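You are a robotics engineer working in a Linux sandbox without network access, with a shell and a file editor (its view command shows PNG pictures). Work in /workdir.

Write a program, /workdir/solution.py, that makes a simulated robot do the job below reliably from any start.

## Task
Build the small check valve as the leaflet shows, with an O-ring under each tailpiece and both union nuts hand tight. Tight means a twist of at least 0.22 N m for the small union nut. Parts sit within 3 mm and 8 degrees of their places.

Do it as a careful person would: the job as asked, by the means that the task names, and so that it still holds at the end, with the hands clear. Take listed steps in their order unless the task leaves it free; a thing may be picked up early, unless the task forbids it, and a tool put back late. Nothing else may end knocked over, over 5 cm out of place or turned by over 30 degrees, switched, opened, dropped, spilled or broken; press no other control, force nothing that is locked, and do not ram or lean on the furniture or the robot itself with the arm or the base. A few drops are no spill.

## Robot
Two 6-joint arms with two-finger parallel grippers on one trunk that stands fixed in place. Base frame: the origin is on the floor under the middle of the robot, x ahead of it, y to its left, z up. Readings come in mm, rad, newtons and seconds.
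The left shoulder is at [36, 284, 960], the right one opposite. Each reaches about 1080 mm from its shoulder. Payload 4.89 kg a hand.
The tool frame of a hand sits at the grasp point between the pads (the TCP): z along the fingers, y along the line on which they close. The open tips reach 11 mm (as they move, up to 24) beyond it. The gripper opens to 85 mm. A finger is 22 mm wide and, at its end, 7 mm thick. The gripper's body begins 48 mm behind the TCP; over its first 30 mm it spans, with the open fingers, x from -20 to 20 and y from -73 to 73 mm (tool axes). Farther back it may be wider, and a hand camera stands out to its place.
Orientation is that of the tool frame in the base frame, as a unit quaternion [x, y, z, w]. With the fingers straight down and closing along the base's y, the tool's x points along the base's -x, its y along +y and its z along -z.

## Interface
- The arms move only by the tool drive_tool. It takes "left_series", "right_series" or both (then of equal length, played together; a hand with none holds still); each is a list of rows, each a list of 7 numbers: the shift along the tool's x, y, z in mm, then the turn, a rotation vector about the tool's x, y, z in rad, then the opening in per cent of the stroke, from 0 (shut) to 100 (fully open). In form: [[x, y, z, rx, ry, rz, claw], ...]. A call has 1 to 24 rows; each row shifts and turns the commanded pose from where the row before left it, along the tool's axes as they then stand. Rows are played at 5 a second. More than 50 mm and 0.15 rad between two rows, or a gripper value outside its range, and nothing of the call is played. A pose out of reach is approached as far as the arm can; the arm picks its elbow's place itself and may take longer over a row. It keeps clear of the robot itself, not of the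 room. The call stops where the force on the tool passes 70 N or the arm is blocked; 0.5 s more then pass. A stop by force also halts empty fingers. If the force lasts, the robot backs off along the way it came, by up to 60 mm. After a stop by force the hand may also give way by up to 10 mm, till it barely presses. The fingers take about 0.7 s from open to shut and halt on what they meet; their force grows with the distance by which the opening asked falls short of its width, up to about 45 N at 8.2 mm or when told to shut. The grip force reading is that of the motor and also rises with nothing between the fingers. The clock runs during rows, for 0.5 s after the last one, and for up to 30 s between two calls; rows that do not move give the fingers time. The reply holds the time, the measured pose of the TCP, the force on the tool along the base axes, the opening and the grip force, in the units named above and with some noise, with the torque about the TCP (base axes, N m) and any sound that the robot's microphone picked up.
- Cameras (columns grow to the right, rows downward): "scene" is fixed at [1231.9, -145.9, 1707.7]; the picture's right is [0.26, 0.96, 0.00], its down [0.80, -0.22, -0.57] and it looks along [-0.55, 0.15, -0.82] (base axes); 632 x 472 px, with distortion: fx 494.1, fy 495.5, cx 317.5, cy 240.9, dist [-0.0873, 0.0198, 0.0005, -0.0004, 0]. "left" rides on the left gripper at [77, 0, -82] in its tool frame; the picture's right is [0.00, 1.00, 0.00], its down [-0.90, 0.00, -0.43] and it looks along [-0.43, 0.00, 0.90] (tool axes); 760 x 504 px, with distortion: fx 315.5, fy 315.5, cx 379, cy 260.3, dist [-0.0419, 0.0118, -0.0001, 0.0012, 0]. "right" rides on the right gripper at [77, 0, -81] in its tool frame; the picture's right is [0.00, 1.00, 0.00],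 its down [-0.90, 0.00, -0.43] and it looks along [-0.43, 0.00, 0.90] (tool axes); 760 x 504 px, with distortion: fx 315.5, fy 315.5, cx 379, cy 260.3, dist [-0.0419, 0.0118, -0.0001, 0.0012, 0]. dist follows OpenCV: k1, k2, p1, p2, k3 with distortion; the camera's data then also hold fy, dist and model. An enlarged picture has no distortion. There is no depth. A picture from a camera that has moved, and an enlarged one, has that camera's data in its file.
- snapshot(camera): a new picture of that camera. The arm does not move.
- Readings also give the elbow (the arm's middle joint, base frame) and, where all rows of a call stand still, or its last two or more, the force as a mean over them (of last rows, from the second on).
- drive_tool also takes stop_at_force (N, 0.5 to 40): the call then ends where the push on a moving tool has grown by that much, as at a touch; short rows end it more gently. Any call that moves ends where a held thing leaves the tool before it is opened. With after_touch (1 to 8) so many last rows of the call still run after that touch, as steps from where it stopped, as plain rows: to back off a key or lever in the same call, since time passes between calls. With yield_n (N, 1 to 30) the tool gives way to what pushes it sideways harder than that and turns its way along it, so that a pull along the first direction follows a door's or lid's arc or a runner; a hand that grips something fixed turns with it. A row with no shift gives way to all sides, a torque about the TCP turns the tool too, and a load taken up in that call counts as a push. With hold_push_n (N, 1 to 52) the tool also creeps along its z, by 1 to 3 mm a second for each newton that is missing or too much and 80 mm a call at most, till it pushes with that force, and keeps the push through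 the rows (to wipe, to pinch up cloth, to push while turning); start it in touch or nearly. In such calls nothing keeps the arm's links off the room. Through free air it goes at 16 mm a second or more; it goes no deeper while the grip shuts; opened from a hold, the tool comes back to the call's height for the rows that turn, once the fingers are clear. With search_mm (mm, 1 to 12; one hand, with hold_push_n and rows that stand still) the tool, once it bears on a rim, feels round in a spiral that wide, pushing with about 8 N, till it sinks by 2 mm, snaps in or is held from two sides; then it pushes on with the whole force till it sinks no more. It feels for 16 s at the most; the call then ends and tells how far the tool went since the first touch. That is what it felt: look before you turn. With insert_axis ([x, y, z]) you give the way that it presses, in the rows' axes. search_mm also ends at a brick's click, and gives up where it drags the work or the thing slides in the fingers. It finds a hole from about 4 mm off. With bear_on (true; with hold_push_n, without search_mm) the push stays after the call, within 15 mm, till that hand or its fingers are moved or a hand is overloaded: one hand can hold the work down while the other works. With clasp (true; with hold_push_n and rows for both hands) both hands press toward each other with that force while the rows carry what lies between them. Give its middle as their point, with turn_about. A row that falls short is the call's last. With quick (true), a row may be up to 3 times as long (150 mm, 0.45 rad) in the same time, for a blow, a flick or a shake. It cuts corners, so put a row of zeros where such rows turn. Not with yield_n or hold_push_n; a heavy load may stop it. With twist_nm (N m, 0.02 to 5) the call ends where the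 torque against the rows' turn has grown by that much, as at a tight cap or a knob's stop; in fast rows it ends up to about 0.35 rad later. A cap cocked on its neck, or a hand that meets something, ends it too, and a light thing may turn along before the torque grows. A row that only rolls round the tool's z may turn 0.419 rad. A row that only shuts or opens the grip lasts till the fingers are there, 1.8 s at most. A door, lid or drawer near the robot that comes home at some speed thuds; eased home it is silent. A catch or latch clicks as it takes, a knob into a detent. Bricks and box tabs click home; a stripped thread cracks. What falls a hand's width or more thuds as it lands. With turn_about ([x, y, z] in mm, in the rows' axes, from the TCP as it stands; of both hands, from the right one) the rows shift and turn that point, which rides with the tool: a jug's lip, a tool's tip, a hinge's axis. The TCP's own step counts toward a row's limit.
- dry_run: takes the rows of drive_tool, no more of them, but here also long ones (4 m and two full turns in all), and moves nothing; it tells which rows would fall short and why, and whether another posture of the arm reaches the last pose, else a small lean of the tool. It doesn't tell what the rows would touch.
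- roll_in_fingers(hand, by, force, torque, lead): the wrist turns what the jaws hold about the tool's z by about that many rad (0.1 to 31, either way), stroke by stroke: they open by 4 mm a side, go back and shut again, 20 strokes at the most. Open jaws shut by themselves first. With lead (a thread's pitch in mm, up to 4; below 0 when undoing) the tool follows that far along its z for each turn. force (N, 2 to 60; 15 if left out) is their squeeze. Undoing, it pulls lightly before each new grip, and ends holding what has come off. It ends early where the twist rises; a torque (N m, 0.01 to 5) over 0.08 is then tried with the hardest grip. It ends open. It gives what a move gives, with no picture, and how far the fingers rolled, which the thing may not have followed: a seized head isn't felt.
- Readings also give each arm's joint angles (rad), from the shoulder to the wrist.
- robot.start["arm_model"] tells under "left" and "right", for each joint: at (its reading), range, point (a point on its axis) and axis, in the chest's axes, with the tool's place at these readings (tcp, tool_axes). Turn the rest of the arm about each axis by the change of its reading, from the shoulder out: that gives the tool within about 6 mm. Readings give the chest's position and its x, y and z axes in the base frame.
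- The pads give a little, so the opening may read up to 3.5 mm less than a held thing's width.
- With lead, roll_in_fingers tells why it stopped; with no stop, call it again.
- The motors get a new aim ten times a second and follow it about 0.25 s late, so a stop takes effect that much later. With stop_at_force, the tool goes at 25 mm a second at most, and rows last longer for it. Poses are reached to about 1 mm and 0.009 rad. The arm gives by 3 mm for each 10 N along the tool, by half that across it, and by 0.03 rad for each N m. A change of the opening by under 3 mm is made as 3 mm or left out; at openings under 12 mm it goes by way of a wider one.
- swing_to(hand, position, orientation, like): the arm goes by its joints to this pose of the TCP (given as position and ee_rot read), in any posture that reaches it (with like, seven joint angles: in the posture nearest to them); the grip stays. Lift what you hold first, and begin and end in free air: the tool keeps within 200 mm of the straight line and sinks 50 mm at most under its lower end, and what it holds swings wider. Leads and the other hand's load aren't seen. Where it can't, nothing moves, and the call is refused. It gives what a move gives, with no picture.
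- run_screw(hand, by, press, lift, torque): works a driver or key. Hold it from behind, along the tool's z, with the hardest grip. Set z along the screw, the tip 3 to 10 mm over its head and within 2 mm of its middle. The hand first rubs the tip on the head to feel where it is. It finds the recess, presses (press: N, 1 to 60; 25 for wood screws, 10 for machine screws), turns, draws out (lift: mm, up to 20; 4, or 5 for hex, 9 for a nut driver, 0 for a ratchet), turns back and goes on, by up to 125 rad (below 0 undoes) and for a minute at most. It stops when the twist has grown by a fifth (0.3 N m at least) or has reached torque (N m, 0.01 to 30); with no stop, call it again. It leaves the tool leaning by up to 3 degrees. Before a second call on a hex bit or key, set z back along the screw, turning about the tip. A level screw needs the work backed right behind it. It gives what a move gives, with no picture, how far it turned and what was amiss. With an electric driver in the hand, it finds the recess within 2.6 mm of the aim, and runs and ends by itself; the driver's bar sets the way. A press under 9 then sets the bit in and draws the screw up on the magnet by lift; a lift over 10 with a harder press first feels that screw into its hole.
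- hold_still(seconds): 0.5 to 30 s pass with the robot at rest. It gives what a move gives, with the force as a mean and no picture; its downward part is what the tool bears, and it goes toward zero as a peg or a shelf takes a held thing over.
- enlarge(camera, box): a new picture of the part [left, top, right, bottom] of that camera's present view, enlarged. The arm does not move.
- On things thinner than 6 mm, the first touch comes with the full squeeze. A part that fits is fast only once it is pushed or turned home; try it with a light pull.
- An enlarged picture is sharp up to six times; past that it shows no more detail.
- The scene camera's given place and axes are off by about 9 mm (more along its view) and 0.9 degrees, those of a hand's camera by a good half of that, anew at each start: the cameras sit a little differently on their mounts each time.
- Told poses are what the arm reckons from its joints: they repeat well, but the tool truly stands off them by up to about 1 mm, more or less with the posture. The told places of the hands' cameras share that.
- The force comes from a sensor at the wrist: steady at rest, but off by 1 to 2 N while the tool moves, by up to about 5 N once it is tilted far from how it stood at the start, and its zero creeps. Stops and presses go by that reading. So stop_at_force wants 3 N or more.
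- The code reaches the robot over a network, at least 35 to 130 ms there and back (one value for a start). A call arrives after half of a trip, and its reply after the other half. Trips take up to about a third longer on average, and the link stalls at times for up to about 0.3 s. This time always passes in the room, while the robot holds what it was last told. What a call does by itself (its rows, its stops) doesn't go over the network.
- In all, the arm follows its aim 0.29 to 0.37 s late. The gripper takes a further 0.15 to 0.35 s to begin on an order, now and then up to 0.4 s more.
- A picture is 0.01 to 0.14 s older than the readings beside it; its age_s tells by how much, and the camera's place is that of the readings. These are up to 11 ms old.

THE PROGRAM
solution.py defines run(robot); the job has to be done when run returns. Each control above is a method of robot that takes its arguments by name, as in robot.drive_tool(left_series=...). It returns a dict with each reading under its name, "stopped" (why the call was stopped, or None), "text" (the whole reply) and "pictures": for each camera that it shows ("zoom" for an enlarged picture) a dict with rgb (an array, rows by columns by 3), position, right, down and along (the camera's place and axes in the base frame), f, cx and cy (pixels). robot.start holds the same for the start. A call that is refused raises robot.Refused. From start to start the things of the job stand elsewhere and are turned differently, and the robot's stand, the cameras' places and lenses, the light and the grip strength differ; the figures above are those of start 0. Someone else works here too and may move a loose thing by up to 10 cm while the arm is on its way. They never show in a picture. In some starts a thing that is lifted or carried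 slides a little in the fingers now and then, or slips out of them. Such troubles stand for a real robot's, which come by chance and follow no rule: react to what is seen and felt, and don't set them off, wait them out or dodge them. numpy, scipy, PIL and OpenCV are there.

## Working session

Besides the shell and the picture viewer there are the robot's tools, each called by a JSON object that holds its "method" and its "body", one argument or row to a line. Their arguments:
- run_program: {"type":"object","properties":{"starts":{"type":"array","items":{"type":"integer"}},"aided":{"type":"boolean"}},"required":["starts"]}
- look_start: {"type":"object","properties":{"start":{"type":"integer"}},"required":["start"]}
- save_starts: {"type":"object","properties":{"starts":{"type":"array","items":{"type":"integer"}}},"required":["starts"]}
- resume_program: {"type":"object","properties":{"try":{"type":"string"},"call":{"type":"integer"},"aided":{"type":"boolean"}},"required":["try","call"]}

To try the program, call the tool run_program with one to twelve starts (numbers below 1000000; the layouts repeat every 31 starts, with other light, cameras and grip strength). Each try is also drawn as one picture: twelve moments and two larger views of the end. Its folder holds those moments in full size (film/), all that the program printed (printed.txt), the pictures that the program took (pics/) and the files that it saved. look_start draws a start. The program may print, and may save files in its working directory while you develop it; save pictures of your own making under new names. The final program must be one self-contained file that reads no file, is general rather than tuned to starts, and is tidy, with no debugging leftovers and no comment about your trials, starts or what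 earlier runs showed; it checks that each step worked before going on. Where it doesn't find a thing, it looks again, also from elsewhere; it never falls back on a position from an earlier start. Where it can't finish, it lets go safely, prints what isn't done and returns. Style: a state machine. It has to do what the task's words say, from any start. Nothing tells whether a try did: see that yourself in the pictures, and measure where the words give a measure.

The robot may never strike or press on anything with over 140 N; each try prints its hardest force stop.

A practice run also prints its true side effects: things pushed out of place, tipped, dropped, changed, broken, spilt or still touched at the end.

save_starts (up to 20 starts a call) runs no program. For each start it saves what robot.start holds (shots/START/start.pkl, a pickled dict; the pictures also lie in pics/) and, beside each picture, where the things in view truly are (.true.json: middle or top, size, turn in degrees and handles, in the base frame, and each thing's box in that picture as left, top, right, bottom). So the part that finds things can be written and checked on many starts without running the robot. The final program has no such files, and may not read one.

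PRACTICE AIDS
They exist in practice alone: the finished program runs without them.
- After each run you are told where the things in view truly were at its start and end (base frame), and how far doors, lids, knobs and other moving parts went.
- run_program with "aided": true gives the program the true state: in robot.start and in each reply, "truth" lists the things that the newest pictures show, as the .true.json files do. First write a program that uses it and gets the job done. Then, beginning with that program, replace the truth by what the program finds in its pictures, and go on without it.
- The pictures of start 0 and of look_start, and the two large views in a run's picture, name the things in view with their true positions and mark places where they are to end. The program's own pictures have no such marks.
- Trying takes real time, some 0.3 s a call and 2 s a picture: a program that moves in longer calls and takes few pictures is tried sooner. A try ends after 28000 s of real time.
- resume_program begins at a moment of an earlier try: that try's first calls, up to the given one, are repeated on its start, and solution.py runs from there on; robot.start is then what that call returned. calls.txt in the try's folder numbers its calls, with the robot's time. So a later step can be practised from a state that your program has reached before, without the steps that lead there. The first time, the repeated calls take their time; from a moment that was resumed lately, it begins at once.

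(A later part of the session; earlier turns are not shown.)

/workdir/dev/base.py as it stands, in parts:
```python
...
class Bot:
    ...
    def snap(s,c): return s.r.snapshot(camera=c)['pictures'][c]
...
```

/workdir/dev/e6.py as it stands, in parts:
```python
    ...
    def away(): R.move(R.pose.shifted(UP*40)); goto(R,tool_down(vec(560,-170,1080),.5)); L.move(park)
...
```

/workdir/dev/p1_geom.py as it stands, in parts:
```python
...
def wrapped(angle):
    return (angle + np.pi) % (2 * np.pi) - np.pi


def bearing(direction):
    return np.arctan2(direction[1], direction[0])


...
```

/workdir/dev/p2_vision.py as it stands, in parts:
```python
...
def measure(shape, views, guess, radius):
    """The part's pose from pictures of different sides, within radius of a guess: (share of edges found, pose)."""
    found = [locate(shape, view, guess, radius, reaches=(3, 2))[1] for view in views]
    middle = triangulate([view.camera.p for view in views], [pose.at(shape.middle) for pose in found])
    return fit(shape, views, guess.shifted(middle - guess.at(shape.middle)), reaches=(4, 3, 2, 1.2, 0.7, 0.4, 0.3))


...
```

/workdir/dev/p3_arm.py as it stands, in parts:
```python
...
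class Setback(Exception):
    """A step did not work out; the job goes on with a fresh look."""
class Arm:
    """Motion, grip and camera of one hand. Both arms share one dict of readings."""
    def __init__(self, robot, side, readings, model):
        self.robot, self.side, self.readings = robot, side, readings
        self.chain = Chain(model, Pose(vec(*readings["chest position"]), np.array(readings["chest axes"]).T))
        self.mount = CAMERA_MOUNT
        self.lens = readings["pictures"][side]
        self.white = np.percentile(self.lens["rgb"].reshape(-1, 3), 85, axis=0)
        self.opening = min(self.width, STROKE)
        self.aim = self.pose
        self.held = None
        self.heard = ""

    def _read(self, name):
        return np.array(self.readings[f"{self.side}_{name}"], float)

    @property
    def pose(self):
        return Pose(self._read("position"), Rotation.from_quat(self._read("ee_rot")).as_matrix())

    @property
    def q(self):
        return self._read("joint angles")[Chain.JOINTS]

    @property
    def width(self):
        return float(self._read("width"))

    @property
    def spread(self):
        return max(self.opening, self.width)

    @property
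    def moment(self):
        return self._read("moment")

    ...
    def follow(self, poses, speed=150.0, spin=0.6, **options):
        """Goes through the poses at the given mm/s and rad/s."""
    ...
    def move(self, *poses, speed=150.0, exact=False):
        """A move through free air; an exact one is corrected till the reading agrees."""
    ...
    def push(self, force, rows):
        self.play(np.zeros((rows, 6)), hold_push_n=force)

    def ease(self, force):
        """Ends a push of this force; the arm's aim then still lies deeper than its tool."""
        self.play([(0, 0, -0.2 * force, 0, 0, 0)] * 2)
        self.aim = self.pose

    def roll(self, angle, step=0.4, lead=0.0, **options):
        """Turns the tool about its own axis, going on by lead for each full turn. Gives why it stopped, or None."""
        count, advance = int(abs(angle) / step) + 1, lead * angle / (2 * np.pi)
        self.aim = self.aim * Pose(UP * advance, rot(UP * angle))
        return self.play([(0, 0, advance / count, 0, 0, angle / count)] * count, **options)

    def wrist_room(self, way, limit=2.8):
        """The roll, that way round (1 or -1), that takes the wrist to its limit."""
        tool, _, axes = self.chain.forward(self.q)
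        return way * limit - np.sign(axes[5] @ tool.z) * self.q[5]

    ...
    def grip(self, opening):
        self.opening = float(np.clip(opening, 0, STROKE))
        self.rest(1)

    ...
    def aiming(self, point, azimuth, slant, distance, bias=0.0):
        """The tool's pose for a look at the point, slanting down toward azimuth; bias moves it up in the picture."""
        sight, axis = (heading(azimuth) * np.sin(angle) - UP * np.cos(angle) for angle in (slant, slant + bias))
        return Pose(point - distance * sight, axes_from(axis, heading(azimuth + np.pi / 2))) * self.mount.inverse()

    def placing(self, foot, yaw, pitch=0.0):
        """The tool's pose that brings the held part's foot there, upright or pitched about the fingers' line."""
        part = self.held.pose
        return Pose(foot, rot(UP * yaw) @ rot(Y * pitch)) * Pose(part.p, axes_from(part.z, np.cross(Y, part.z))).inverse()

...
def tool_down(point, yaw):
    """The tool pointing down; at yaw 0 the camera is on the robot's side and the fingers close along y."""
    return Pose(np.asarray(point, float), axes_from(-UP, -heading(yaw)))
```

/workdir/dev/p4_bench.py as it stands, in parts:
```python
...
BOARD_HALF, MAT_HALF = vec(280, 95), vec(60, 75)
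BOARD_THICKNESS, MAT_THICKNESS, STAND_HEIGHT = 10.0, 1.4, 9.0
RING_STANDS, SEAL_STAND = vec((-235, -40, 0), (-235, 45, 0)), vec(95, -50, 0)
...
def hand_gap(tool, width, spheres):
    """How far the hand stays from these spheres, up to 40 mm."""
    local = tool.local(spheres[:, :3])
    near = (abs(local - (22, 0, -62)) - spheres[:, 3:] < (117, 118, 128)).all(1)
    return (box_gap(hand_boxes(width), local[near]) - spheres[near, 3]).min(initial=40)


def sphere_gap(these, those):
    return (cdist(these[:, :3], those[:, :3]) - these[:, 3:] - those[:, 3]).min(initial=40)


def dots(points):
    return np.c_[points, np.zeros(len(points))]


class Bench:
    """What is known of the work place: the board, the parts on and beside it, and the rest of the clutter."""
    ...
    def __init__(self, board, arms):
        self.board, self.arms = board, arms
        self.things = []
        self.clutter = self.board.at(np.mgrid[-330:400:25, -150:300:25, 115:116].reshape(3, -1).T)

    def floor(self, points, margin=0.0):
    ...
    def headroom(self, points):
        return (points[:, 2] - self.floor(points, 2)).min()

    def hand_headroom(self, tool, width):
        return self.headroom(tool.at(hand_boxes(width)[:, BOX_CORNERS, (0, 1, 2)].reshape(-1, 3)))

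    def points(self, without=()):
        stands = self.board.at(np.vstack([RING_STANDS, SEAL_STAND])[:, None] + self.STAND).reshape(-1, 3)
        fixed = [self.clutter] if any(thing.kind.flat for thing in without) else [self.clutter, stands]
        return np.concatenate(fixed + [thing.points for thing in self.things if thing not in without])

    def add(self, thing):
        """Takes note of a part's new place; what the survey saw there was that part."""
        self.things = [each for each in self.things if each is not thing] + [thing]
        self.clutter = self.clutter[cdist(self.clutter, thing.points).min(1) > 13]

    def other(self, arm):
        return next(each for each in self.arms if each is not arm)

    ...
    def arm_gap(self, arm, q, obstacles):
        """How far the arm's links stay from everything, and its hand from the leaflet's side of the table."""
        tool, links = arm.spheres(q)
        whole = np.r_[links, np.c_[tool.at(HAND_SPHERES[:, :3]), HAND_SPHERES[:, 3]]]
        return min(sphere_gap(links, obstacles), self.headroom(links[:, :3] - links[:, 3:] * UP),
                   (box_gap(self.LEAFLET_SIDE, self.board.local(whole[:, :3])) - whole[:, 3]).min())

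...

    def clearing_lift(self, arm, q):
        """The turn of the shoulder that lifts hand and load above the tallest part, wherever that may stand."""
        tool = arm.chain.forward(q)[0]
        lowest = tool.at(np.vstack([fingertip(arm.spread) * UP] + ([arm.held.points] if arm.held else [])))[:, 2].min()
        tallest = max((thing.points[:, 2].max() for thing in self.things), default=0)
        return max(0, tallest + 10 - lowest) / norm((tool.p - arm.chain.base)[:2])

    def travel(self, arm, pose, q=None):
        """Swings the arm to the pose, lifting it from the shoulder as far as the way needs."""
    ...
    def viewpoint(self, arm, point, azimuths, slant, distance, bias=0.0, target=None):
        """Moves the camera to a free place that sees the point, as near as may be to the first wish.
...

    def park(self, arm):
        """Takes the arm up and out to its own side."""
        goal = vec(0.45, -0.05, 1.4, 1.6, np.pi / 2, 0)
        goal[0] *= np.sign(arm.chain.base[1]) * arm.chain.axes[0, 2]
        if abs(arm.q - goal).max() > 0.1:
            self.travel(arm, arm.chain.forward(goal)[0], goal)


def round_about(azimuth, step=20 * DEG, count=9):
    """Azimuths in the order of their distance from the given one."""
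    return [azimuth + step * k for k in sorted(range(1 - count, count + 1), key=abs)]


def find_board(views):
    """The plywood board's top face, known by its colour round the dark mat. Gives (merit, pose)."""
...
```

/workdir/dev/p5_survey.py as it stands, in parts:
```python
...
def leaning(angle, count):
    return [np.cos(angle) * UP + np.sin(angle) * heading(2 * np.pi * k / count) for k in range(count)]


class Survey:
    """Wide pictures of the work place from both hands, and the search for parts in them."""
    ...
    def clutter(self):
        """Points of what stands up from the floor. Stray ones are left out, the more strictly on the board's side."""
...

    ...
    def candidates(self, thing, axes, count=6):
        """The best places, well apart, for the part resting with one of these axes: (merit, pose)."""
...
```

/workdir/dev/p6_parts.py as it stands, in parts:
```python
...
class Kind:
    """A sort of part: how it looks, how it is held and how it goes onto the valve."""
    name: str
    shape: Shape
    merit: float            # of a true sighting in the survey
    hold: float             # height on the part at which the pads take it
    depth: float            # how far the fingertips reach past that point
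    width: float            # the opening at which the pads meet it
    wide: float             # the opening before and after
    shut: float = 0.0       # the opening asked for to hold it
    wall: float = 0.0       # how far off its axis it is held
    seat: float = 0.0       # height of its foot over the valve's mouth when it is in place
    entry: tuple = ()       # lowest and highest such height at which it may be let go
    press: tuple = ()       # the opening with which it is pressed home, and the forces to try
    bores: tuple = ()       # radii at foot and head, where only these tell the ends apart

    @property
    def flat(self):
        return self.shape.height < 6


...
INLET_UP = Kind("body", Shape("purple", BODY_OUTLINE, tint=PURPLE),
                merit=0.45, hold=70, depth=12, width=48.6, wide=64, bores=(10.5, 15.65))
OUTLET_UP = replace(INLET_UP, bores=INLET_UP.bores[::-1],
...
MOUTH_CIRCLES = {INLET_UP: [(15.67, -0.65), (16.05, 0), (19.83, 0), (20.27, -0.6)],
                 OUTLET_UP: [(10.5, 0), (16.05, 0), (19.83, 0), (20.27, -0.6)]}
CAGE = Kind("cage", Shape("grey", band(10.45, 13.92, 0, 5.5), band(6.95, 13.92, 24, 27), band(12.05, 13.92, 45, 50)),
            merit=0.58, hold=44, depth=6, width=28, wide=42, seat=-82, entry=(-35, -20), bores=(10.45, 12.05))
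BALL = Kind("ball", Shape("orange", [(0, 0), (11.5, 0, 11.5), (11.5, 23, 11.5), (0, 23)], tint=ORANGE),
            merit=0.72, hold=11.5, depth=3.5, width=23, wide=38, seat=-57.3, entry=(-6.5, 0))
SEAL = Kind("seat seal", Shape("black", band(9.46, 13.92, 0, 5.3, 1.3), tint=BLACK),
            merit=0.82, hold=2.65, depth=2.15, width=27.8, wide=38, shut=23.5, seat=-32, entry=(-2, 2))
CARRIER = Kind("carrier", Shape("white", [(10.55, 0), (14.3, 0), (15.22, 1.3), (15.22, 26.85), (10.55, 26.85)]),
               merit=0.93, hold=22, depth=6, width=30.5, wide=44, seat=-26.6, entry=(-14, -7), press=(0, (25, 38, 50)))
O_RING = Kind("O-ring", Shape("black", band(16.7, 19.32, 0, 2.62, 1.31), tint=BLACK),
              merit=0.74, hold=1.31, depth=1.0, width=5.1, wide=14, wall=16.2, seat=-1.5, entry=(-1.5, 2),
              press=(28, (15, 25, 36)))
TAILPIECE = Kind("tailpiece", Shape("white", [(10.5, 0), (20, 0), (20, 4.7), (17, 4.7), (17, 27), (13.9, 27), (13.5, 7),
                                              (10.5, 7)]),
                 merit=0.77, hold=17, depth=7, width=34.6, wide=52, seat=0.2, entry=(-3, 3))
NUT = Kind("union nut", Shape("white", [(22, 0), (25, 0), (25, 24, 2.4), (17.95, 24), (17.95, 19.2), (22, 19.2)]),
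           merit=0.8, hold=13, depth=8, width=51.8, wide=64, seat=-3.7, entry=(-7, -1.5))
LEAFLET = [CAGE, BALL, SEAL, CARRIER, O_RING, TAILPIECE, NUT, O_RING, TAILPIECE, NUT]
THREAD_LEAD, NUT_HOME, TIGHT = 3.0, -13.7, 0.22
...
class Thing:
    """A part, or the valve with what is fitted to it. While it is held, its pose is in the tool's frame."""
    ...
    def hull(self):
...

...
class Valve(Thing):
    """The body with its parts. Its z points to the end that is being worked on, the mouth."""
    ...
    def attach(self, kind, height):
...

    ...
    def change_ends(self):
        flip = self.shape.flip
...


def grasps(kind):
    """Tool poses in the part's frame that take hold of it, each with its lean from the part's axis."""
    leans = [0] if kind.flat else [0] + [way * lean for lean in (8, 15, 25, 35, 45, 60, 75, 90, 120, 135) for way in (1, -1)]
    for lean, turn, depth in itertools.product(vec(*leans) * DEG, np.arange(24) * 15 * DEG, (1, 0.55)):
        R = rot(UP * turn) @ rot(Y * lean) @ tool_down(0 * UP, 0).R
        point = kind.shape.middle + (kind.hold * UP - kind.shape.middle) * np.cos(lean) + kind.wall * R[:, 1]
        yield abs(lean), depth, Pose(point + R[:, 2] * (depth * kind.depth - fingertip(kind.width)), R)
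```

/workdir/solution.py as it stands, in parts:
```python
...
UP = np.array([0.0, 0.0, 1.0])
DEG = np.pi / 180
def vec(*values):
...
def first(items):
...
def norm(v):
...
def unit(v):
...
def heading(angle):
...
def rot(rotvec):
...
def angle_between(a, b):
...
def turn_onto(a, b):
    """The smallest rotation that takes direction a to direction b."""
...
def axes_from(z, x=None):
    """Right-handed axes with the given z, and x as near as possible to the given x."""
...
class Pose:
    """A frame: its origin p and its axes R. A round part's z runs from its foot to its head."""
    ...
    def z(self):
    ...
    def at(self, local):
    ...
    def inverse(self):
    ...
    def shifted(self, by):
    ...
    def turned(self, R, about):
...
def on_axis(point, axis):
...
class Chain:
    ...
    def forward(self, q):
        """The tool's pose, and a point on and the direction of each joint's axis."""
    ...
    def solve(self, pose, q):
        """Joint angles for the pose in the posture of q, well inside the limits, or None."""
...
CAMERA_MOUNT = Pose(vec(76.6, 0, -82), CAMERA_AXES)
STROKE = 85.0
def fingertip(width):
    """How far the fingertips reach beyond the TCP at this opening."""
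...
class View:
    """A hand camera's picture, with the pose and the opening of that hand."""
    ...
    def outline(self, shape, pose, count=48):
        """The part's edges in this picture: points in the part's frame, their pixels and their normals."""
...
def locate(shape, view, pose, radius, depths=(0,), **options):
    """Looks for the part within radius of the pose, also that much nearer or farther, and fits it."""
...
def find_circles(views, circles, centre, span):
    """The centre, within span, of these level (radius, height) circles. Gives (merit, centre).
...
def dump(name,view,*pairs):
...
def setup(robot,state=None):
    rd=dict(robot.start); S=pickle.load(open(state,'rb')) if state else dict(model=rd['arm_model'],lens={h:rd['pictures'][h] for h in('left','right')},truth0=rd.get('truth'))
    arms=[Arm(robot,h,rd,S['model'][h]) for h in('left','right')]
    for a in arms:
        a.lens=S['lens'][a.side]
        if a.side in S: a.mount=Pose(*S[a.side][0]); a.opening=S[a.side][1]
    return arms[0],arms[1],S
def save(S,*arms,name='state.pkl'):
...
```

```bash
cd /workdir && sed -i 's/seat=0.2, entry=(-3, 3)/seat=0, entry=(-3, 3)/' dev/p6_parts.py && python3 - <<'E'
s=open('/workdir/dev/p4_bench.py').read()
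s=s.replace("self.things = [each for each in self.things if each is not thing] + [thing]","self.things = [thing] + [each for each in self.things if each is not thing]")
s=s.replace('''    def clearing_lift(self''','''    def access(self, arm, tool, width, back, obstacles):
        """How much room the hand has at this pose and on its way there from that far back; none if out of reach."""
        q = arm.chain.reach(tool)
        ends = tool.shifted(-back * tool.z), tool.shifted(40 * UP)
        if q is None or abs(q[5]) > 2.8 or any(arm.chain.solve(end, q) is None for end in ends):
            return 0.0
        on_the_way = (hand_gap(tool.shifted(-share * back * tool.z), width, obstacles) for share in (0, 0.5, 1))
        return min(self.arm_gap(arm, q, obstacles) - 5, *on_the_way)

    def clearing_lift(self''')
s=s.replace('''    def park(self, arm):
        """Takes the arm up and out to its own side."""
        goal = vec(0.45, -0.05, 1.4, 1.6, np.pi / 2, 0)
        goal[0] *= np.sign(arm.chain.base[1]) * arm.chain.axes[0, 2]
        if abs(arm.q - goal).max() > 0.1:
            self.travel(arm, arm.chain.forward(goal)[0], goal)
''','''    def park(self, arm):
        """Takes the arm up and out to its own side."""
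        if not arm.parked:
            self.travel(arm, arm.chain.forward(arm.home)[0], arm.home)

    def make_way_for(self, arm):
        self.park(self.other(arm))
''')
open('/workdir/dev/p4_bench.py','w').write(s)
s=open('/workdir/dev/p3_arm.py').read()
s=s.replace('''        self.mount = CAMERA_MOUNT
''','''        self.outward = np.sign(self.chain.base[1])
        self.home = vec(0.45 * self.outward * self.chain.axes[0, 2], -0.05, 1.4, 1.6, np.pi / 2, 0)
        self.mount = CAMERA_MOUNT
''')
s=s.replace('''    @property
    def width(self):''','''    @property
    def parked(self):
        return abs(self.q - self.home).max() < 0.1

    @property
    def yaw(self):
        return bearing(-self.pose.R[:, 0])

    @property
    def width(self):''')
open('/workdir/dev/p3_arm.py','w').write(s)
E
cat > dev/p7_hands.py <<'E'


# ---------------------------------------------------------------- looking closely, picking up and putting down

DIRECT_LEAN = 16 * DEG


def calibrate(bench, arm):
    """Finds how the camera really sits on the hand, from several views of the O-rings. Gives their height."""
    stands = bench.board.at(RING_STANDS + STAND_HEIGHT * UP)
    middle, side, seen = stands.mean(0), 1.4 * arm.outward, []
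    for azimuth, slant, distance in ((0, 25, 330), (-side, 25, 235), (0, 49, 260), (0, -8, 250), (side, 25, 235), (0, 26, 168)):
        pose = arm.aiming(middle, azimuth, slant * DEG, distance)
        if arm.chain.reach(pose) is not None:
            bench.travel(arm, pose)
            arm.rest(1)
            view = arm.look(middle, 72)
            for index, stand in enumerate(stands):
                share, ring = locate(O_RING.shape, view, on_axis(stand, UP), 14, range(-21, 22, 7), firmness=(0.003, 1e3))
                if share > 0.6:
                    seen.append((view.tool, view.camera.local(ring.p), index))

    def mount(x):
        return CAMERA_MOUNT * Pose(x[:3], rot(x[3:6] / 200))

    def misses(x):
        rings, rows = stands + x[6:].reshape(2, 3), [0.01 * x]
        for tool, sighting, index in seen:
            miss = (tool * mount(x)).local(rings[index]) - sighting
            rows.append(miss - 0.6 * unit(sighting) * (miss @ unit(sighting)))
        return np.concatenate(rows)

    best = least_squares(misses, np.zeros(12), loss="soft_l1", f_scale=0.3)
    if len(seen) < 6 or best.fun[12:].std() > 0.4:
        raise Setback(f"the {arm.side} camera does not see the O-rings well enough")
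    arm.mount = mount(best.x)
    return np.median([(tool * arm.mount).at(sighting)[2] for tool, sighting, _ in seen])


def two_views(bench, arm, thing, point, radius, slant, distance, bias=0.0):
    """Enlarged pictures of the surroundings of a point on the thing, from two sides."""
    facing = arm.facing(point)
    way = np.sign(wrapped(arm.yaw - facing)) or 1
    taken = bench.viewpoint(arm, point, round_about(facing + way), slant, distance, bias, thing)
    views = [arm.look(point, radius)]
    others = [azimuth for azimuth in round_about(taken - 2 * way) if abs(wrapped(azimuth - taken)) > 0.6]
    bench.viewpoint(arm, point, others, slant, distance, bias, thing)
    return views + [arm.look(point, radius)]


def inspect(bench, arm, thing):
    """Measures a loose part from near by, and makes sure of its kind and of which end is which."""
    shape = thing.shape
    views = two_views(bench, arm, thing, thing.middle, shape.size / 2 + 12, 27 * DEG, 230)
    guesses = [thing.pose]
    if 0.1 < thing.tilt < 1:
        guesses.append(thing.pose.turned(turn_onto(thing.pose.z, UP), thing.middle))
    found = [measure(shape, views, guess, 10) for guess in guesses]
    if thing.kind in (CARRIER, TAILPIECE, NUT):
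        share, pose = measure(shape, views, max(found, key=first)[1] * shape.flip, 3)
        found.append((share - 0.08 * np.sign(-pose.z[2]), pose))
    share, pose = max(found, key=first)
    if share < thing.kind.share:
        raise Missing(thing)
    thing.pose = pose
    bench.add(thing)
    if thing.kind.bores and not thing.fitted:
        tell_ends(bench, arm, thing)


def tell_ends(bench, arm, thing):
    """Looks into the end that shows best, and turns the pose round if that end has the other one's bore."""
    toward = 2 * UP - heading(arm.facing(thing.middle))
    ends = thing.pose * Pose(0 * UP, thing.shape.flip.R), thing.pose.shifted(thing.shape.height * thing.pose.z)
    index = int(ends[1].z @ toward > 0)
    end, lying = ends[index], abs(thing.pose.z[2]) < 0.5
    azimuths = round_about(bearing(-end.z), count=4) if lying else round_about(arm.yaw)
    bench.viewpoint(arm, end.p, azimuths, (40 if lying else 20) * DEG, 210, target=thing)
    view = arm.look(end.p, 28)
    merits = [find_circles([view], [(bore, 0)], end, 2.5)[0] for bore in thing.kind.bores]
    if np.argmax(merits) != index:
        thing.pose = thing.pose * thing.shape.flip


def stand_off(tool, thing, width):
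    """How far back from its hold the hand is well clear of the part."""
    return fingertip(width) - tool.local(thing.points)[:, 2].min() + 22


def plan_grasp(bench, arm, thing):
    """The best hold that this arm can take: along the part's axis if it can, with room. Gives (cost, lean, pose)."""
    kind, own = thing.kind, dots(thing.points)
    level = abs(thing.pose.z[2]) > 0.998
    frame = Pose(thing.pose.p, axes_from(thing.pose.z, bench.board.R[:, 0] if level else UP))
    obstacles, facing, options = bench.obstacles(arm, [thing]), heading(arm.facing(thing.middle)), []
    for lean, depth, grasp in grasps(kind):
        tool = frame * grasp
        tilt = angle_between(tool.z, -UP) / DEG
        askew = 40 * abs(tool.R[2, 1]) + 10 * kind.flat * abs(tool.R[:, 1] @ bench.board.R[:, 1])
        if tilt < 75:
            options.append((lean / DEG + 2 * max(0, tilt - 40) + askew + 14 * (1 - depth) + 2 * tool.R[:, 0] @ facing, lean, tool))
    best = (np.inf, None, None)
    for cost, lean, tool in sorted(options, key=first):
        if cost >= best[0]:
            break
        if hand_gap(tool, kind.wide, own) < 1.5 or (bench.hand_headroom(tool, kind.width) < 1.2 and not kind.flat):
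            continue
        room = bench.access(arm, tool, kind.wide, stand_off(tool, thing, kind.wide), obstacles)
        if room > 2:
            best = min(best, (cost + 2.5 * max(0, 14 - room), lean, tool), key=first)
    return best


def check_hold(arm):
    """Makes sure that the part is still in the fingers, and measures how it sits there."""
    thing = arm.held
    shape = thing.shape
    if arm.width < thing.kind.width - 4 and not thing.kind.shut:
        arm.held = None
        raise Setback(f"the {thing.kind.name} is not in the fingers")
    if isinstance(thing, Valve):
        return
    squash = np.diag([1, min(1, arm.width / thing.kind.width) if thing.kind.shut else 1, 1])
    guess = arm.pose * thing.pose.turned(squash, thing.middle)
    view = arm.look(guess.at(shape.middle), shape.size / 2 + 6)
    share, pose = locate(shape, view, guess, 5)
    if share < 0.45:
        arm.held = None if thing.kind.shut else thing
        raise Setback(f"the {thing.kind.name} does not sit properly in the fingers")
    pose = view.tool.inverse() * pose
    thing.pose = on_axis(pose.p, pose.z)


def take_hold(bench, arm, thing, shut):
    """Shuts the fingers on the part at its known place."""
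    arm.grip(shut)
    if not thing.kind.width - 4 < arm.width < 2 * thing.shape.radius + 6:
        raise Missing(thing)
    bench.things = [each for each in bench.things if each is not thing]
    arm.held, thing.pose = thing, arm.pose.inverse() * thing.pose


def pick(bench, arm, thing):
    """Picks up a part that has just been measured. Gives the lean of the hold."""
    kind, shape = thing.kind, thing.shape
    _, lean, tool = plan_grasp(bench, arm, thing)
    if tool is None:
        raise Setback(f"the {arm.side} hand cannot get at the {kind.name}")
    back = stand_off(tool, thing, kind.wide)
    bench.travel(arm, tool.shifted(-back * tool.z))
    arm.rest(1)
    share, seen = locate(shape, arm.look(thing.middle, shape.size / 2 + 8), thing.pose, 4, firmness=(1, 10))
    if share < 0.5 * kind.share or norm(seen.at(shape.middle) - thing.middle) > 3.5:
        raise Missing(thing)
    arm.move(tool.shifted((16 - back) * tool.z), speed=60, exact=True)
    on_floor = kind.flat and bench.headroom(thing.points) < 3
    if arm.feel(tool.shifted(1.5 * on_floor * tool.z), 20, 4 if kind.flat else 7):
        if norm(arm.pose.p - tool.p) > 2.5:
            raise Setback(f"the fingers met something on their way to the {kind.name}")
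        arm.move(arm.pose.shifted(-0.4 * tool.z))
    take_hold(bench, arm, thing, kind.shut)
    arm.move(arm.pose.shifted(35 * UP), speed=60)
    check_hold(arm)
    return lean


def resting_places(bench, thing):
    """Flat places on the board, the roomiest and handiest first; for the valve, those on the mat."""
    local = np.mgrid[-190:191:10, -70:71:10, 0:1].reshape(3, -1).T
    on_mat = (abs(local[:, :2]) < MAT_HALF - 23).all(1)
    off_mat = (abs(local[:, :2]) > MAT_HALF + thing.shape.radius + 3).any(1)
    places, others = bench.board.at(local), bench.points([thing])
    room = (cdist(places[:, :2], others[:, :2]) - 0.4 * (others[:, 2] - bench.board.p[2])).min(1)
    reach = np.max([norm((places - arm.chain.base)[:, :2]) for arm in bench.arms], 0)
    merit = np.minimum(room, 90) - 0.4 * np.maximum(reach - 800, 0) - 0.02 * norm(local)
    merit += 60 * on_mat * isinstance(thing, Valve)
    chosen = []
    for index in np.argsort(-merit):
        if (on_mat[index] or off_mat[index]) and all(norm(places[index] - place) > 18 for place in chosen):
            chosen.append(places[index])
    return chosen[:25]


def plan_rest(bench, arm):
    """The tool's pose that stands the held part on a free place, or else lays it there."""
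    thing, obstacles = arm.held, bench.obstacles(arm)
    places = resting_places(bench, thing)
    for pitches, wanted in itertools.product(((0,), (np.pi / 2, -np.pi / 2)), (12, 4)):
        for place, pitch in itertools.product(places, pitches):
            for yaw in round_about(arm.facing(place)):
                tool = arm.placing(0 * UP, yaw, pitch)
                tool = tool.shifted(place - tool.at(thing.middle))
                tool = tool.shifted(UP * (0.2 - bench.headroom(tool.at(thing.points))))
                if tool.z[2] > -0.2 or bench.hand_headroom(tool, arm.width) < 1 and not thing.kind.flat:
                    continue
                back = stand_off(Pose(0 * UP, np.eye(3)), thing, thing.kind.wide)
                if (sphere_gap(dots(tool.at(thing.points[::3])), obstacles) > wanted
                        and bench.access(arm, tool, thing.kind.wide, back, obstacles) > wanted):
                    return tool
    raise Setback(f"there is no place to put the {thing.kind.name} down")


def let_go(arm):
    """Opens the fingers and draws them back off the part. Gives the part."""
    thing, arm.held = arm.held, None
    thing.pose = arm.pose * thing.pose
    arm.grip(thing.kind.wide)
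    arm.move(arm.pose.shifted(-stand_off(arm.pose, thing, arm.width) * arm.pose.z), speed=80)
    return thing


def put_down(bench, arm):
    tool = plan_rest(bench, arm)
    bench.travel(arm, tool.shifted(25 * UP))
    arm.feel(tool.shifted(-8 * UP), 10, 4)
    bench.add(let_go(arm))


def free_hand(bench, arm):
    """Puts down whatever the hand holds, or opens it and backs away."""
    if arm.held and arm.width > arm.held.kind.width - 4:
        arm.follow([arm.pose.shifted(35 * UP)], 60)
        put_down(bench, arm)
    elif not arm.parked:
        arm.held = None
        arm.grip(arm.width + 14)
        arm.follow([arm.pose.shifted(-60 * arm.pose.z)], 80)
    bench.park(arm)
E
python3 - <<'E'
s=open('/workdir/dev/p6_parts.py').read()
s=s.replace("    hold: float  ","    share: float            # the least share of its edges that a close look must find\n    hold: float  ")
for m,sh in (("merit=0.45,",.3),("merit=0.58,",.4),("merit=0.72,",.5),("merit=0.82,",.5),("merit=0.93,",.55),("merit=0.74,",.5),("merit=0.77,",.55),("merit=0.8,",.55)):
    s=s.replace(m,m+" share=%s,"%sh)
s=s.replace('''def grasps(kind):''','''class Missing(Setback):
    """A part is not where it was thought to be."""

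    def __init__(self, thing):
        super().__init__(f"no {thing.kind.name} is at {thing.middle.round()}")
        self.kind, self.place = thing.kind, thing.middle


def grasps(kind):''')
open('/workdir/dev/p6_parts.py','w').write(s)
E
cat > dev/p8_job.py <<'E'


# ---------------------------------------------------------------- the job

class State(Enum):
    CALIBRATE = auto()
    SURVEY = auto()
    STAND = auto()
    FETCH = auto()
    INSERT = auto()
    CHECK = auto()
    PRESS = auto()
    SCREW = auto()
    TIGHTEN = auto()
    TURN_OVER = auto()
    RECOVER = auto()
    FINISH = auto()
    DONE = auto()


STATION = vec(620, 40, 980)
STATION_AZIMUTH = 40 * DEG
LYING = leaning(np.pi / 2, 24)


def resting_axes(kind):
    """The ways in which a part usually rests, and those in which it may after a fall."""
    if kind.bores:
        return [UP] + LYING[:12], [-UP] + leaning(20 * DEG, 8) + leaning(78 * DEG, 16)
    if kind is BALL:
        return [UP], []
    return ([UP], leaning(15 * DEG, 8)) if kind.flat else ([UP] + leaning(22 * DEG, 8), [-UP] + LYING)


def overlap(one, other):
    """Whether either thing's middle lies inside the other."""
    def inside(thing, point):
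        local, heights = thing.pose.local(point), thing.hull[:, 2]
        return norm(local[:2]) < thing.shape.radius + 6 and heights.min() - 12 < local[2] < heights.max() + 12
    return inside(one, other.middle) or inside(other, one.middle)


class Job:
    """Builds the valve. Each state has a method of its name, which does that step and gives the next state."""
    PATIENCE, STEP_LIMIT = 6, 70

    def __init__(self, robot):
        readings = dict(robot.start)
        self.arms = [Arm(robot, side, readings, readings["arm_model"][side]) for side in ("left", "right")]
        self.worker, self.holder = self.arms
        self.bench = None
        self.calibrated = False
        self.valve = Valve(INLET_UP)
        self.todo = list(LEAFLET)
        self.released = False       # the next part has been let go over the valve
        self.surveyed = False       # nothing has been moved since the last survey
        self.doubts = []
        self.setbacks = self.steps = 0

    def step(self, state):
        self.steps += 1
        try:
            if self.steps > self.STEP_LIMIT and state is not State.FINISH:
                return State.FINISH
            return getattr(self, state.name.lower())()
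        except (Setback, self.worker.robot.Refused) as trouble:
            print(f"{state.name.lower()}: {trouble}")
            if isinstance(trouble, Missing):
                self.doubts.append(trouble)
            self.setbacks += 1
            return State.DONE if state is State.FINISH else State.RECOVER if self.setbacks <= self.PATIENCE else State.FINISH

    def advance(self):
        """Counts the next part as fitted."""
        self.todo.pop(0)
        self.released, self.setbacks, self.steps = False, 0, 0

    # ---- finding things

    def calibrate(self):
        merit, board = find_board([arm.look() for arm in self.arms])
        self.bench = bench = self.bench or Bench(board, self.arms)
        heights = []
        for arm in (self.holder, self.worker):
            bench.make_way_for(arm)
            heights.append(calibrate(bench, arm))
        bench.board = bench.board.shifted(UP * (np.mean(heights) - STAND_HEIGHT - bench.board.p[2]))
        self.calibrated = True
        return State.SURVEY

    def survey(self):
        bench, groups = self.bench, []
        turn, shift = ((0, 0), (0.35, -40), (-0.35, 40))[self.setbacks % 3]
        for arm in sorted(self.arms, key=lambda each: each.parked):
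            bench.make_way_for(arm)
            arm.grip(STROKE)
            groups.append([])
            for x in (-170, 30, 230):
                azimuths = round_about(-arm.outward * (np.pi / 2 + turn))
                bench.viewpoint(arm, bench.board.at((x, 50 + shift, 0)), azimuths, 18 * DEG, 340)
                groups[-1].append(arm.look())
        survey = Survey(bench, groups)
        bench.things, bench.clutter = [], survey.clutter()
        for thing in reversed(self.identify(survey)):
            bench.add(thing)
        if self.valve not in bench.things:
            raise Setback("the valve's body is not in sight")
        self.surveyed = True
        return State.STAND

    def identify(self, survey):
        """Shares out the survey's sightings among the valve and the parts still to be fitted, the clearest first."""
        things, sightings, found = [self.valve] + [Thing(kind) for kind in self.todo], [], {}
        for stage in range(2):
            for kind, thing in {thing.kind: thing for thing in things if found.get(thing, 0) < 0.8}.items():
                for merit, pose in survey.candidates(thing, resting_axes(kind)[stage]):
                    doubts = sum(each.kind is kind and norm(each.place - pose.at(kind.shape.middle)) < 15 for each in self.doubts)
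                    sightings.append((merit / kind.merit * 0.7 ** doubts * 0.92 ** stage, kind, pose))
            found = {}
            for merit, kind, pose in sorted(sightings, key=first, reverse=True):
                thing = next((each for each in things if each.kind is kind and each not in found), None)
                if thing and merit > 0.45:
                    thing.pose = pose
                    if not any(overlap(thing, other) for other in found):
                        found[thing] = merit
        return list(found)

    def reaches(self, arm, point):
        """Whether the arm can work straight down on the valve's mouth at this point."""
        facing = arm.facing(point)
        return arm.chain.reach(tool_down(point + 100 * UP + 35 * heading(facing), facing)) is not None

    def arm_for(self, thing):
        """Chooses the arm that takes the thing best and opens its hand."""
        def cost(arm):
            relay = thing is not self.valve and not self.reaches(arm, self.valve.mouth.p)
            return plan_grasp(self.bench, arm, thing)[0] + 25 * relay + 4 * arm.parked + norm(thing.middle - arm.chain.base) / 100

        arm = min(self.arms, key=cost)
        self.bench.make_way_for(arm)
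        arm.grip(thing.kind.wide)
        return arm

    def find_top(self, arm, slant=18 * DEG):
        """Measures where the standing valve is, by its mouth or by what caps it. Gives the pictures."""
        valve, cap = self.valve, self.valve.cap()
        above = 12 * bool(cap)
        load = max(0, arm.held.points[:, 2].max() - 24) if arm.held else 0
        views = two_views(self.bench, arm, valve, valve.mouth.at(above * UP), 30 + above / 2, slant, 180 + above + load,
                          11 * DEG * bool(arm.held))
        if cap:
            share, pose = measure(cap.shape, views, valve.pose * cap.pose, 8)
            if share < cap.kind.share:
                raise Missing(valve)
            valve.pose = valve.pose.shifted((pose.p - valve.pose.p) * (1, 1, 0))
            cap.pose = valve.pose.inverse() * pose
        else:
            merit, mouth = find_circles(views, MOUTH_CIRCLES[valve.kind], valve.mouth, 7)
            if merit < 0.5:
                raise Missing(valve)
            valve.pose = valve.pose.shifted(mouth.p - valve.mouth.p)
        return views

    # ---- the steps

    def stand(self):
        """Sees to it that the valve stands on the mat with the right end up."""
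        bench, valve = self.bench, self.valve
        arm = self.arm_for(valve)
        inspect(bench, arm, valve)
        on_mat = (abs(bench.board.local(valve.middle)[:2]) < MAT_HALF - 20).all()
        if valve.tilt > 8 * DEG or not on_mat or not self.reaches(self.worker, valve.mouth.p):
            pick(bench, arm, valve)
            put_down(bench, arm)
            return State.STAND
        valve.pose = on_axis(valve.middle - valve.shape.middle, UP)
        valve.pose = valve.pose.shifted(UP * (0.5 - bench.headroom(valve.points)))
        return State.FINISH if not self.todo else State.CHECK if self.released else State.FETCH

    def fetch(self):
        """Picks up the next part; if it cannot go onto the valve as it is held, stands it on a better place first."""
        bench, kind = self.bench, self.todo[0]
        thing = next((each for each in bench.things if each.kind is kind), None)
        if not thing:
            raise Setback(f"no {kind.name} is in sight")
        arm = self.arm_for(thing)
        inspect(bench, arm, thing)
        lean = pick(bench, arm, thing)
        self.released = self.surveyed = False
        if lean <= DIRECT_LEAN and self.reaches(arm, self.valve.mouth.p):
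            return State.INSERT
        put_down(bench, arm)
        return State.FETCH

    def insert(self):
        """Lowers the held part into or onto the mouth, feeling for contact, and lets go if it went deep enough."""
        bench, valve, kind = self.bench, self.valve, self.todo[0]
        arm = next(each for each in self.arms if each.held)
        lowest, highest = kind.entry
        for _ in range(2):
            self.find_top(arm)
            mouth = valve.mouth.p
            top = mouth + UP * (valve.points[:, 2].max() - mouth[2])
            obstacles = bench.obstacles(arm, [valve])
            yaw = max(round_about(arm.yaw),
                      key=lambda yaw: min(15, bench.access(arm, arm.placing(mouth + lowest * UP, yaw), kind.wide, 80, obstacles)))
            bench.travel(arm, arm.placing(top + 20 * UP, yaw))
            check_hold(arm)
            arm.move(arm.placing(top + 4 * UP, yaw), speed=40, exact=True)
            arm.heard = ""
            arm.feel(arm.placing(mouth + lowest * UP, yaw), 3 if kind.flat else 6, 3 if kind.flat else 4)
            if ((arm.pose * arm.held.pose).p - mouth)[2] < highest:
                self.released = True
                let_go(arm)
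                return State.CHECK
            arm.move(arm.placing(top + 25 * UP, yaw), speed=40)
            check_hold(arm)
        raise Setback(f"the {kind.name} does not go onto the valve")

    def check(self):
        """Looks whether the part that was let go lies in its place."""
        valve, kind = self.valve, self.todo[0]
        arm = next(each for each in self.arms if not each.parked)
        if not self.reaches(arm, valve.mouth.p):
            arm = self.worker
        self.bench.make_way_for(arm)
        outside = kind in (TAILPIECE, NUT)
        views = self.find_top(arm, (22 if outside else 9) * DEG)
        seat = valve.mouth.shifted(kind.seat * UP)
        share, pose = measure(kind.shape, views, seat, 5)
        miss = seat.local(pose.p)
        if share < kind.share or norm(miss[:2]) > 2.5 or miss[2] > 3 or angle_between(pose.z, UP) > 7 * DEG:
            if self.surveyed:
                return State.FETCH
            raise Setback(f"the {kind.name} is not in its place")
        if kind.press:
            return State.PRESS
        if kind is NUT:
            return State.SCREW
        valve.attach(kind, kind.seat)
        self.advance()
        return State.FETCH

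    def press(self):
        """Presses a push fit home with the fingertips, no harder than it takes to make it snap."""
        valve, kind = self.valve, self.todo[0]
        arm = next(each for each in self.arms if not each.parked)
        opening, forces = kind.press
        tips = valve.mouth.p + fingertip(opening) * UP
        arm.grip(opening)
        self.bench.travel(arm, tool_down(tips + 25 * UP, arm.facing(tips)))
        arm.move(tool_down(tips + 6 * UP, arm.facing(tips)), speed=60, exact=True)
        arm.feel(arm.aim.shifted(-10 * UP), 6, 4)
        for force in forces:
            arm.push(force, 8)
            if "snap" in arm.heard:
                break
        arm.ease(force)
        arm.move(arm.pose.shifted(8 * UP))
        arm.feel(arm.pose.shifted(-20 * UP), 6, 4)
        height = (arm.pose.p - tips)[2]
        arm.move(arm.pose.shifted(35 * UP))
        if height > 1.8:
            raise Setback(f"the {kind.name} stands {height:.1f} mm proud")
        valve.attach(kind, kind.seat)
        self.advance()
        return State.FETCH

    def grip_nut(self, foot):
        """Takes the nut afresh, with the wrist wound back for a full stroke."""
        arm = self.worker
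        arm.grip(NUT.wide)
        arm.move(tool_down(foot + UP * (NUT.hold - NUT.depth + fingertip(NUT.width)), arm.yaw), speed=60)
        arm.roll(arm.wrist_room(-1))
        arm.grip(0)
        if abs(arm.width - NUT.width) > 3:
            raise Setback("the nut is not in the fingers")

    def screw(self):
        """Runs the nut most of the way down while a push keeps the valve from turning on the mat."""
        arm, valve = self.worker, self.valve
        self.bench.make_way_for(arm)
        if valve.cap().kind is not NUT:
            valve.attach(NUT, NUT.seat)
        arm.grip(NUT.wide)
        for _ in range(3):
            self.find_top(arm, 25 * DEG)
            foot = valve.pose.at(valve.cap().pose.p)
            strokes = round(((foot - valve.mouth.p)[2] - NUT_HOME - 2) / (THREAD_LEAD * 0.89))
            self.bench.travel(arm, tool_down(foot + 75 * UP, arm.facing(foot)))
            if strokes < 1:
                return State.TIGHTEN
            for _ in range(strokes):
                self.grip_nut(foot)
                arm.push(20, 3)
                angle = arm.wrist_room(1)
                arm.roll(angle, hold_push_n=20)
                arm.ease(20)
                foot = foot - UP * THREAD_LEAD * angle / (2 * np.pi)
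            arm.grip(NUT.wide)
            arm.move(arm.pose.shifted(55 * UP))
        raise Setback("the nut does not run down its thread")

    def tighten(self):
        """Lifts the valve by its nut into the other hand, which holds the barrel while the nut is turned tight."""
        bench, valve, worker, holder = self.bench, self.valve, self.worker, self.holder
        nut = valve.cap()
        foot = valve.pose.at(nut.pose.p)
        worker.move(tool_down(foot + UP * (NUT.hold - NUT.depth + fingertip(NUT.width)), worker.yaw), speed=50, exact=True)
        take_hold(bench, worker, valve, 0)
        worker.move(worker.pose.shifted(40 * UP), speed=50)
        bench.travel(worker, worker.placing(STATION - valve.shape.middle, worker.facing(STATION)))
        check_hold(worker)
        body = worker.pose * valve.pose
        side = Pose(body.at(valve.shape.middle) - 6 * heading(STATION_AZIMUTH), axes_from(heading(STATION_AZIMUTH), -UP))
        holder.grip(75)
        bench.travel(holder, side.shifted(-70 * side.z))
        holder.move(side, speed=50, exact=True)
        worker.held, valve.pose = None, body
        take_hold(bench, holder, valve, 0)
        foot = body.at(nut.pose.p)
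        for _ in range(4):
            self.grip_nut(foot)
            twist = self.turn_nut()
            foot = worker.pose.p - UP * (NUT.hold - NUT.depth + fingertip(NUT.width))
            foot[:2] = body.at(nut.pose.p)[:2]
            check_hold(holder)
            if twist > 1.2 * TIGHT:
                print(f"nut tight at {twist:.2f} N m")
                nut.pose = on_axis((valve.shape.height + NUT_HOME) * UP, UP)
                valve.change_ends()
                self.advance()
                return State.TURN_OVER
        raise Setback("the nut does not come tight")

    def turn_nut(self):
        """One stroke: briskly while the nut runs free, then in small steps. Gives the greatest twist felt at rest."""
        arm, most = self.worker, 0.0
        arm.rest(3)
        zero = arm.moment[2]
        while arm.wrist_room(1) > 0.4:
            arm.roll(arm.wrist_room(1) - 0.3, 0.12, THREAD_LEAD, twist_nm=0.1)
            for _ in range(20):
                arm.roll(0.05, lead=THREAD_LEAD)
                arm.rest(3)
                twist = arm.moment[2] - zero
                most = max(most, twist)
                if twist > 1.6 * TIGHT or arm.wrist_room(1, 3.0) < 0.05:
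                    return most
                if twist < 0.1 and _ > 6:
                    break
        return most

    def turn_over(self):
        """The holder rolls the valve over; the other hand takes its upper end and stands it on the mat again."""
        bench, valve, worker, holder = self.bench, self.valve, self.worker, self.holder
        worker.grip(66)
        worker.move(worker.pose.shifted(110 * UP))
        holder.roll(holder.wrist_room(-1, 2.97), 0.2)
        check_hold(holder)
        body, cap = holder.pose * valve.pose, valve.cap()
        tips = cap.pose.p[2] + NUT.hold - NUT.depth if cap else 70
        top = Pose(body.at((tips + fingertip(50)) * UP), axes_from(-body.z, holder.pose.z))
        bench.travel(worker, top.shifted(-65 * top.z))
        if worker.feel(top, 25, 10):
            raise Setback("the fingers met something on their way to the valve")
        worker.grip(0)
        if worker.width < valve.kind.width - 4:
            raise Setback("the valve is not in the fingers")
        holder.held, worker.held, valve.pose = None, valve, worker.pose.inverse() * body
        holder.grip(80)
        holder.move(holder.pose.shifted(-90 * holder.pose.z))
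        bench.park(holder)
        check_hold(worker)
        put_down(bench, worker)
        self.surveyed = False
        return State.STAND

    def recover(self):
        for arm in sorted(self.arms, key=lambda each: bool(each.held)):
            free_hand(self.bench, arm)
        return State.SURVEY if self.calibrated else State.CALIBRATE

    def finish(self):
        if self.todo:
            print("not done:", ", ".join(kind.name for kind in self.todo))
        self.recover()
        return State.DONE


def run(robot):
    job, state = Job(robot), State.CALIBRATE
    while state is not State.DONE:
        state = job.step(state)
E
python3 - <<'E'
s=open('/workdir/dev/p4_bench.py').read()
s=s.replace('''        self.clutter = self.board.at(np.mgrid[-330:400:25, -150:300:25, 115:116].reshape(3, -1).T)
''','''        unknown = np.mgrid[-330:400:25, -150:300:25, 115:116].reshape(3, -1).T
        self.clutter = self.board.at(unknown[norm((unknown - RING_STANDS.mean(0))[:, :2]) > 110])
''')
open('/workdir/dev/p4_bench.py','w').write(s)
E
cp dev/xlib.py dev/xlib_old.py
cat > dev/xlib.py <<'E'


# ======== development hooks (not part of the final program)
import pickle, time, os, sys, io
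from PIL import Image
np.set_printoptions(precision=2, suppress=True, linewidth=170)
NAMES={'clear valve body':'body','grey ball cage':'cage','orange check ball':'ball','thick seat seal':'seat seal','white seat carrier':'carrier','thin o-ring':'O-ring','small tailpiece':'tailpiece','small union nut':'union nut'}
KINDS={k:v for k,v in globals().items() if isinstance(v,Kind)}
SHAPES={id(v.shape):k for k,v in KINDS.items()}
_G=globals()
class _P(pickle.Pickler):
    def persistent_id(s,o):
        if isinstance(o,Kind): return ('g',next(k for k,v in KINDS.items() if v is o))
        if isinstance(o,Shape): return ('s',SHAPES[id(o)])
        if isinstance(o,State): return ('e',o.name)
        if isinstance(o,type) and _G.get(o.__name__) is o and o.__module__==Pose.__module__: return ('g',o.__name__)
        if isinstance(o,Count): return ('r',0)
        if isinstance(o,Missing): return ('m',(s.persistent_id(o.kind)[1],o.place.tolist()))
class _U(pickle.Unpickler):
    robot=None
    def persistent_load(s,p):
        if p[0]=='m':
            m=Missing.__new__(Missing); m.kind,m.place=_G[p[1][0]],vec(*p[1][1]); return m
        return {'g':lambda n:_G[n],'s':lambda n:_G[n].shape,'e':lambda n:State[n],'r':lambda n:s.robot}[p[0]](p[1])
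def store(path,o):
    with open(path,'wb') as f: _P(f).dump(o)
def fetch(path,robot=None):
    u=_U(open(path,'rb')); u.robot=robot; return u.load()
def overlay(view,*pairs):
    im=(255*(view.rgb/255.)**.75).astype('uint8')
    for shape,pose in pairs:
        for u in view.outline(shape,pose,60)[1]: cv2.circle(im,tuple(int(x) for x in np.round(u*16)),20,(0,255,0),-1,cv2.LINE_AA,4)
    return im
def tile(ims,cols,w,path='/tmp/a.png'):
    h=int(w*ims[0].shape[0]/ims[0].shape[1]); out=np.zeros((h*((len(ims)+cols-1)//cols),w*cols,3),'uint8')
    for i,m in enumerate(ims): out[i//cols*h:(i//cols+1)*h,i%cols*w:(i%cols+1)*w]=cv2.resize(m,(w,h),interpolation=cv2.INTER_AREA)
    Image.fromarray(out).save(path)
def view(run,n):
    d=fetch('%s/w%03d.pkl'%(run,n)); d['picture']['rgb']=np.array(Image.open(io.BytesIO(d['picture']['rgb'])))
    v=View(**d); v.n=n; return v
def tilt(p): return np.degrees(p.z[:2]).round(1) if p.z[2]>.8 else p.z.round(2)
class Count:
    def __init__(s,r,n=0): s.r=r; s.n=n; s.start=r.start; s.Refused=r.Refused; s.t=0; s.truth=[]; s.views=0
    def __getattr__(s,k):
        f=getattr(s.r,k)
        def g(**kw):
            s.n+=1; r=f(**kw); s.t=r.get('t',s.t); s.truth=r.get('truth',s.truth)
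            if r.get('stopped') or r.get('heard'): log('   !!',(r.get('stopped') or '')[:70],r.get('heard') or '')
            return r
        return g
ROBOT=[None]
def log(*a):
    with open('log.txt','a') as f: print(ROBOT[0].n,'%.0fs'%ROBOT[0].t,*a,file=f)
def true_of(shape,pose):
    name=KINDS[SHAPES[id(shape)]].name; c=pose.at(shape.middle)
    T=[(norm(vec(*t['centre'])-c),t) for t in ROBOT[0].truth if NAMES.get(t['name'])==name]
    if not T: return ''
    t=min(T,key=first)[1]; return 'true-est %s t%d'%((vec(*t['centre'])-c).round(1),t['tilt'])
def hook():
    V=View.__init__
    def init(s,picture,tool,mount,width,white):
        V(s,picture,tool,mount,width,white); s.args=dict(picture=picture,tool=tool,mount=mount,width=width,white=white)
    View.__init__=init
    L=Arm.look
    def look(s,*a):
        v=L(s,*a); ROBOT[0].views+=1; v.n=ROBOT[0].views; b=io.BytesIO(); Image.fromarray(v.rgb).save(b,'PNG',compress_level=1)
        store('w%03d.pkl'%v.n,dict(v.args,picture=dict({k:x for k,x in v.args['picture'].items() if k in('f','fy','cx','cy','dist')},rgb=b.getvalue()))); return v
    Arm.look=look
    def record(name,views,args,out):
        with open('rec.pkl','ab') as f: _P(f).dump(dict(name=name,by=sys._getframe(2).f_code.co_name if '<' not in sys._getframe(2).f_code.co_name else sys._getframe(3).f_code.co_name,views=[v.n for v in views],args=args,out=out,truth=[t for t in ROBOT[0].truth if t['name'] in NAMES]))
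    M,Lo,F,PG=measure,locate,find_circles,plan_grasp
    def measure_(shape,views,guess,radius):
        o=M(shape,views,guess,radius); record('measure',views,(shape,guess,radius),o)
        log('  measure',SHAPES[id(shape)],[v.n for v in views],'%.2f'%o[0],o[1].p.round(1),'d',(o[1].at(shape.middle)-guess.at(shape.middle)).round(1),tilt(o[1]),true_of(shape,o[1])); return o
    def locate_(shape,v,pose,radius,*a,**k):
        o=Lo(shape,v,pose,radius,*a,**k); by=sys._getframe(1).f_code.co_name
        if by in('pick','check_hold'):
            record('locate',[v],(shape,pose,radius),o); h=v.tool.inverse()*o[1]
            log('  '+by,SHAPES[id(shape)],v.n,'%.2f'%o[0],'d(tool)',((o[1].at(shape.middle)-pose.at(shape.middle))@v.tool.R).round(1),np.degrees(h.z[:2]).round(1),'w',v.width,true_of(shape,o[1]))
        return o
    def circles_(views,circles,frame,span):
        o=F(views,circles,frame,span); record('circles',views,(circles,frame,span),o)
        log('  circles',circles[0][0],[v.n for v in views],'%.2f'%o[0],o[1].p.round(1),'d',(o[1].p-frame.p).round(1)[:2]); return o
    def plan_(bench,arm,thing):
        t=time.time(); o=PG(bench,arm,thing)
        if sys._getframe(1).f_code.co_name=='pick' and o[2]: log('  grasp',arm.side,'cost %.0f lean %.0f tilt %.0f'%(o[0],o[1]/DEG,angle_between(o[2].z,-UP)/DEG),'%.1fs'%(time.time()-t))
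        return o
    _G.update(measure=measure_,locate=locate_,find_circles=circles_,plan_grasp=plan_)
    Fe=Arm.feel
    def feel(s,pose,*a):
        o=Fe(s,pose,*a); log('  feel',sys._getframe(1).f_code.co_name,o,'short',(s.pose.p-pose.p).round(1),'w',s.width); return o
    Arm.feel=feel
    R=Arm.rest
    def rest(s,rows=2):
        R(s,rows)
        if sys._getframe(1).f_code.co_name=='turn_nut': log('  twist',s.moment,'q6 %.2f'%s.q[5],s._read('force'),s.width)
    Arm.rest=rest
    I=Job.identify
    def identify(s,survey):
        o=I(s,survey)
        log('  survey',' | '.join('%s %s t%d'%(t.kind.name[-5:],t.middle.round().astype(int),t.tilt/DEG) for t in o)); return o
    Job.identify=identify
RESUME=None
def run(robot):
    hook(); ROBOT[0]=r=Count(robot)
    if RESUME:
        job,state,r.n,r.views=fetch(RESUME,r); job.worker.readings.update(robot.start)
    else: job,state=Job(r),State.CALIBRATE
    while state is not State.DONE:
        store('job%04d.pkl'%r.n,(job,state,r.n,r.views)); log('==',state.name,job.todo[0].name if job.todo else '')
        try: state=job.step(state)
        except Exception:
            import traceback; log(traceback.format_exc()); print(traceback.format_exc()[-600:]); return
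        if state is State.RECOVER: log('SETBACK')
    log('end',len(job.todo))
E
cat > dev/mk.sh <<'E'
#!/bin/bash
# mk.sh [resume.pkl]: development build; mk.sh final: the final program
cd /workdir; cat dev/p[0-9]_*.py > solution.py
if [ "$1" != final ]; then cat dev/xlib.py >> solution.py; [ -n "$1" ] && echo "RESUME='/workdir/$1'" >> solution.py; fi
python3 -c "exec(open('solution.py').read())"; python3 -m pyflakes solution.py 2>/dev/null | head
E
dev/mk.sh; wc -l solution.py
```

```text
1855 solution.py
```

```bash
cd /workdir && python3 - <<'E'
s=open('dev/xlib.py').read()
s=s.replace("    hook(); ROBOT[0]=r=Count(robot)\n","    hook(); ROBOT[0]=r=Count(robot); import builtins\n    _G['print']=lambda *a,**k:(builtins.print(*a,**k),'file' in k or log('PRINT',*a))\n")
open('dev/xlib.py','w').write(s)
E
dev/mk.sh
```

```text
(no output)
```

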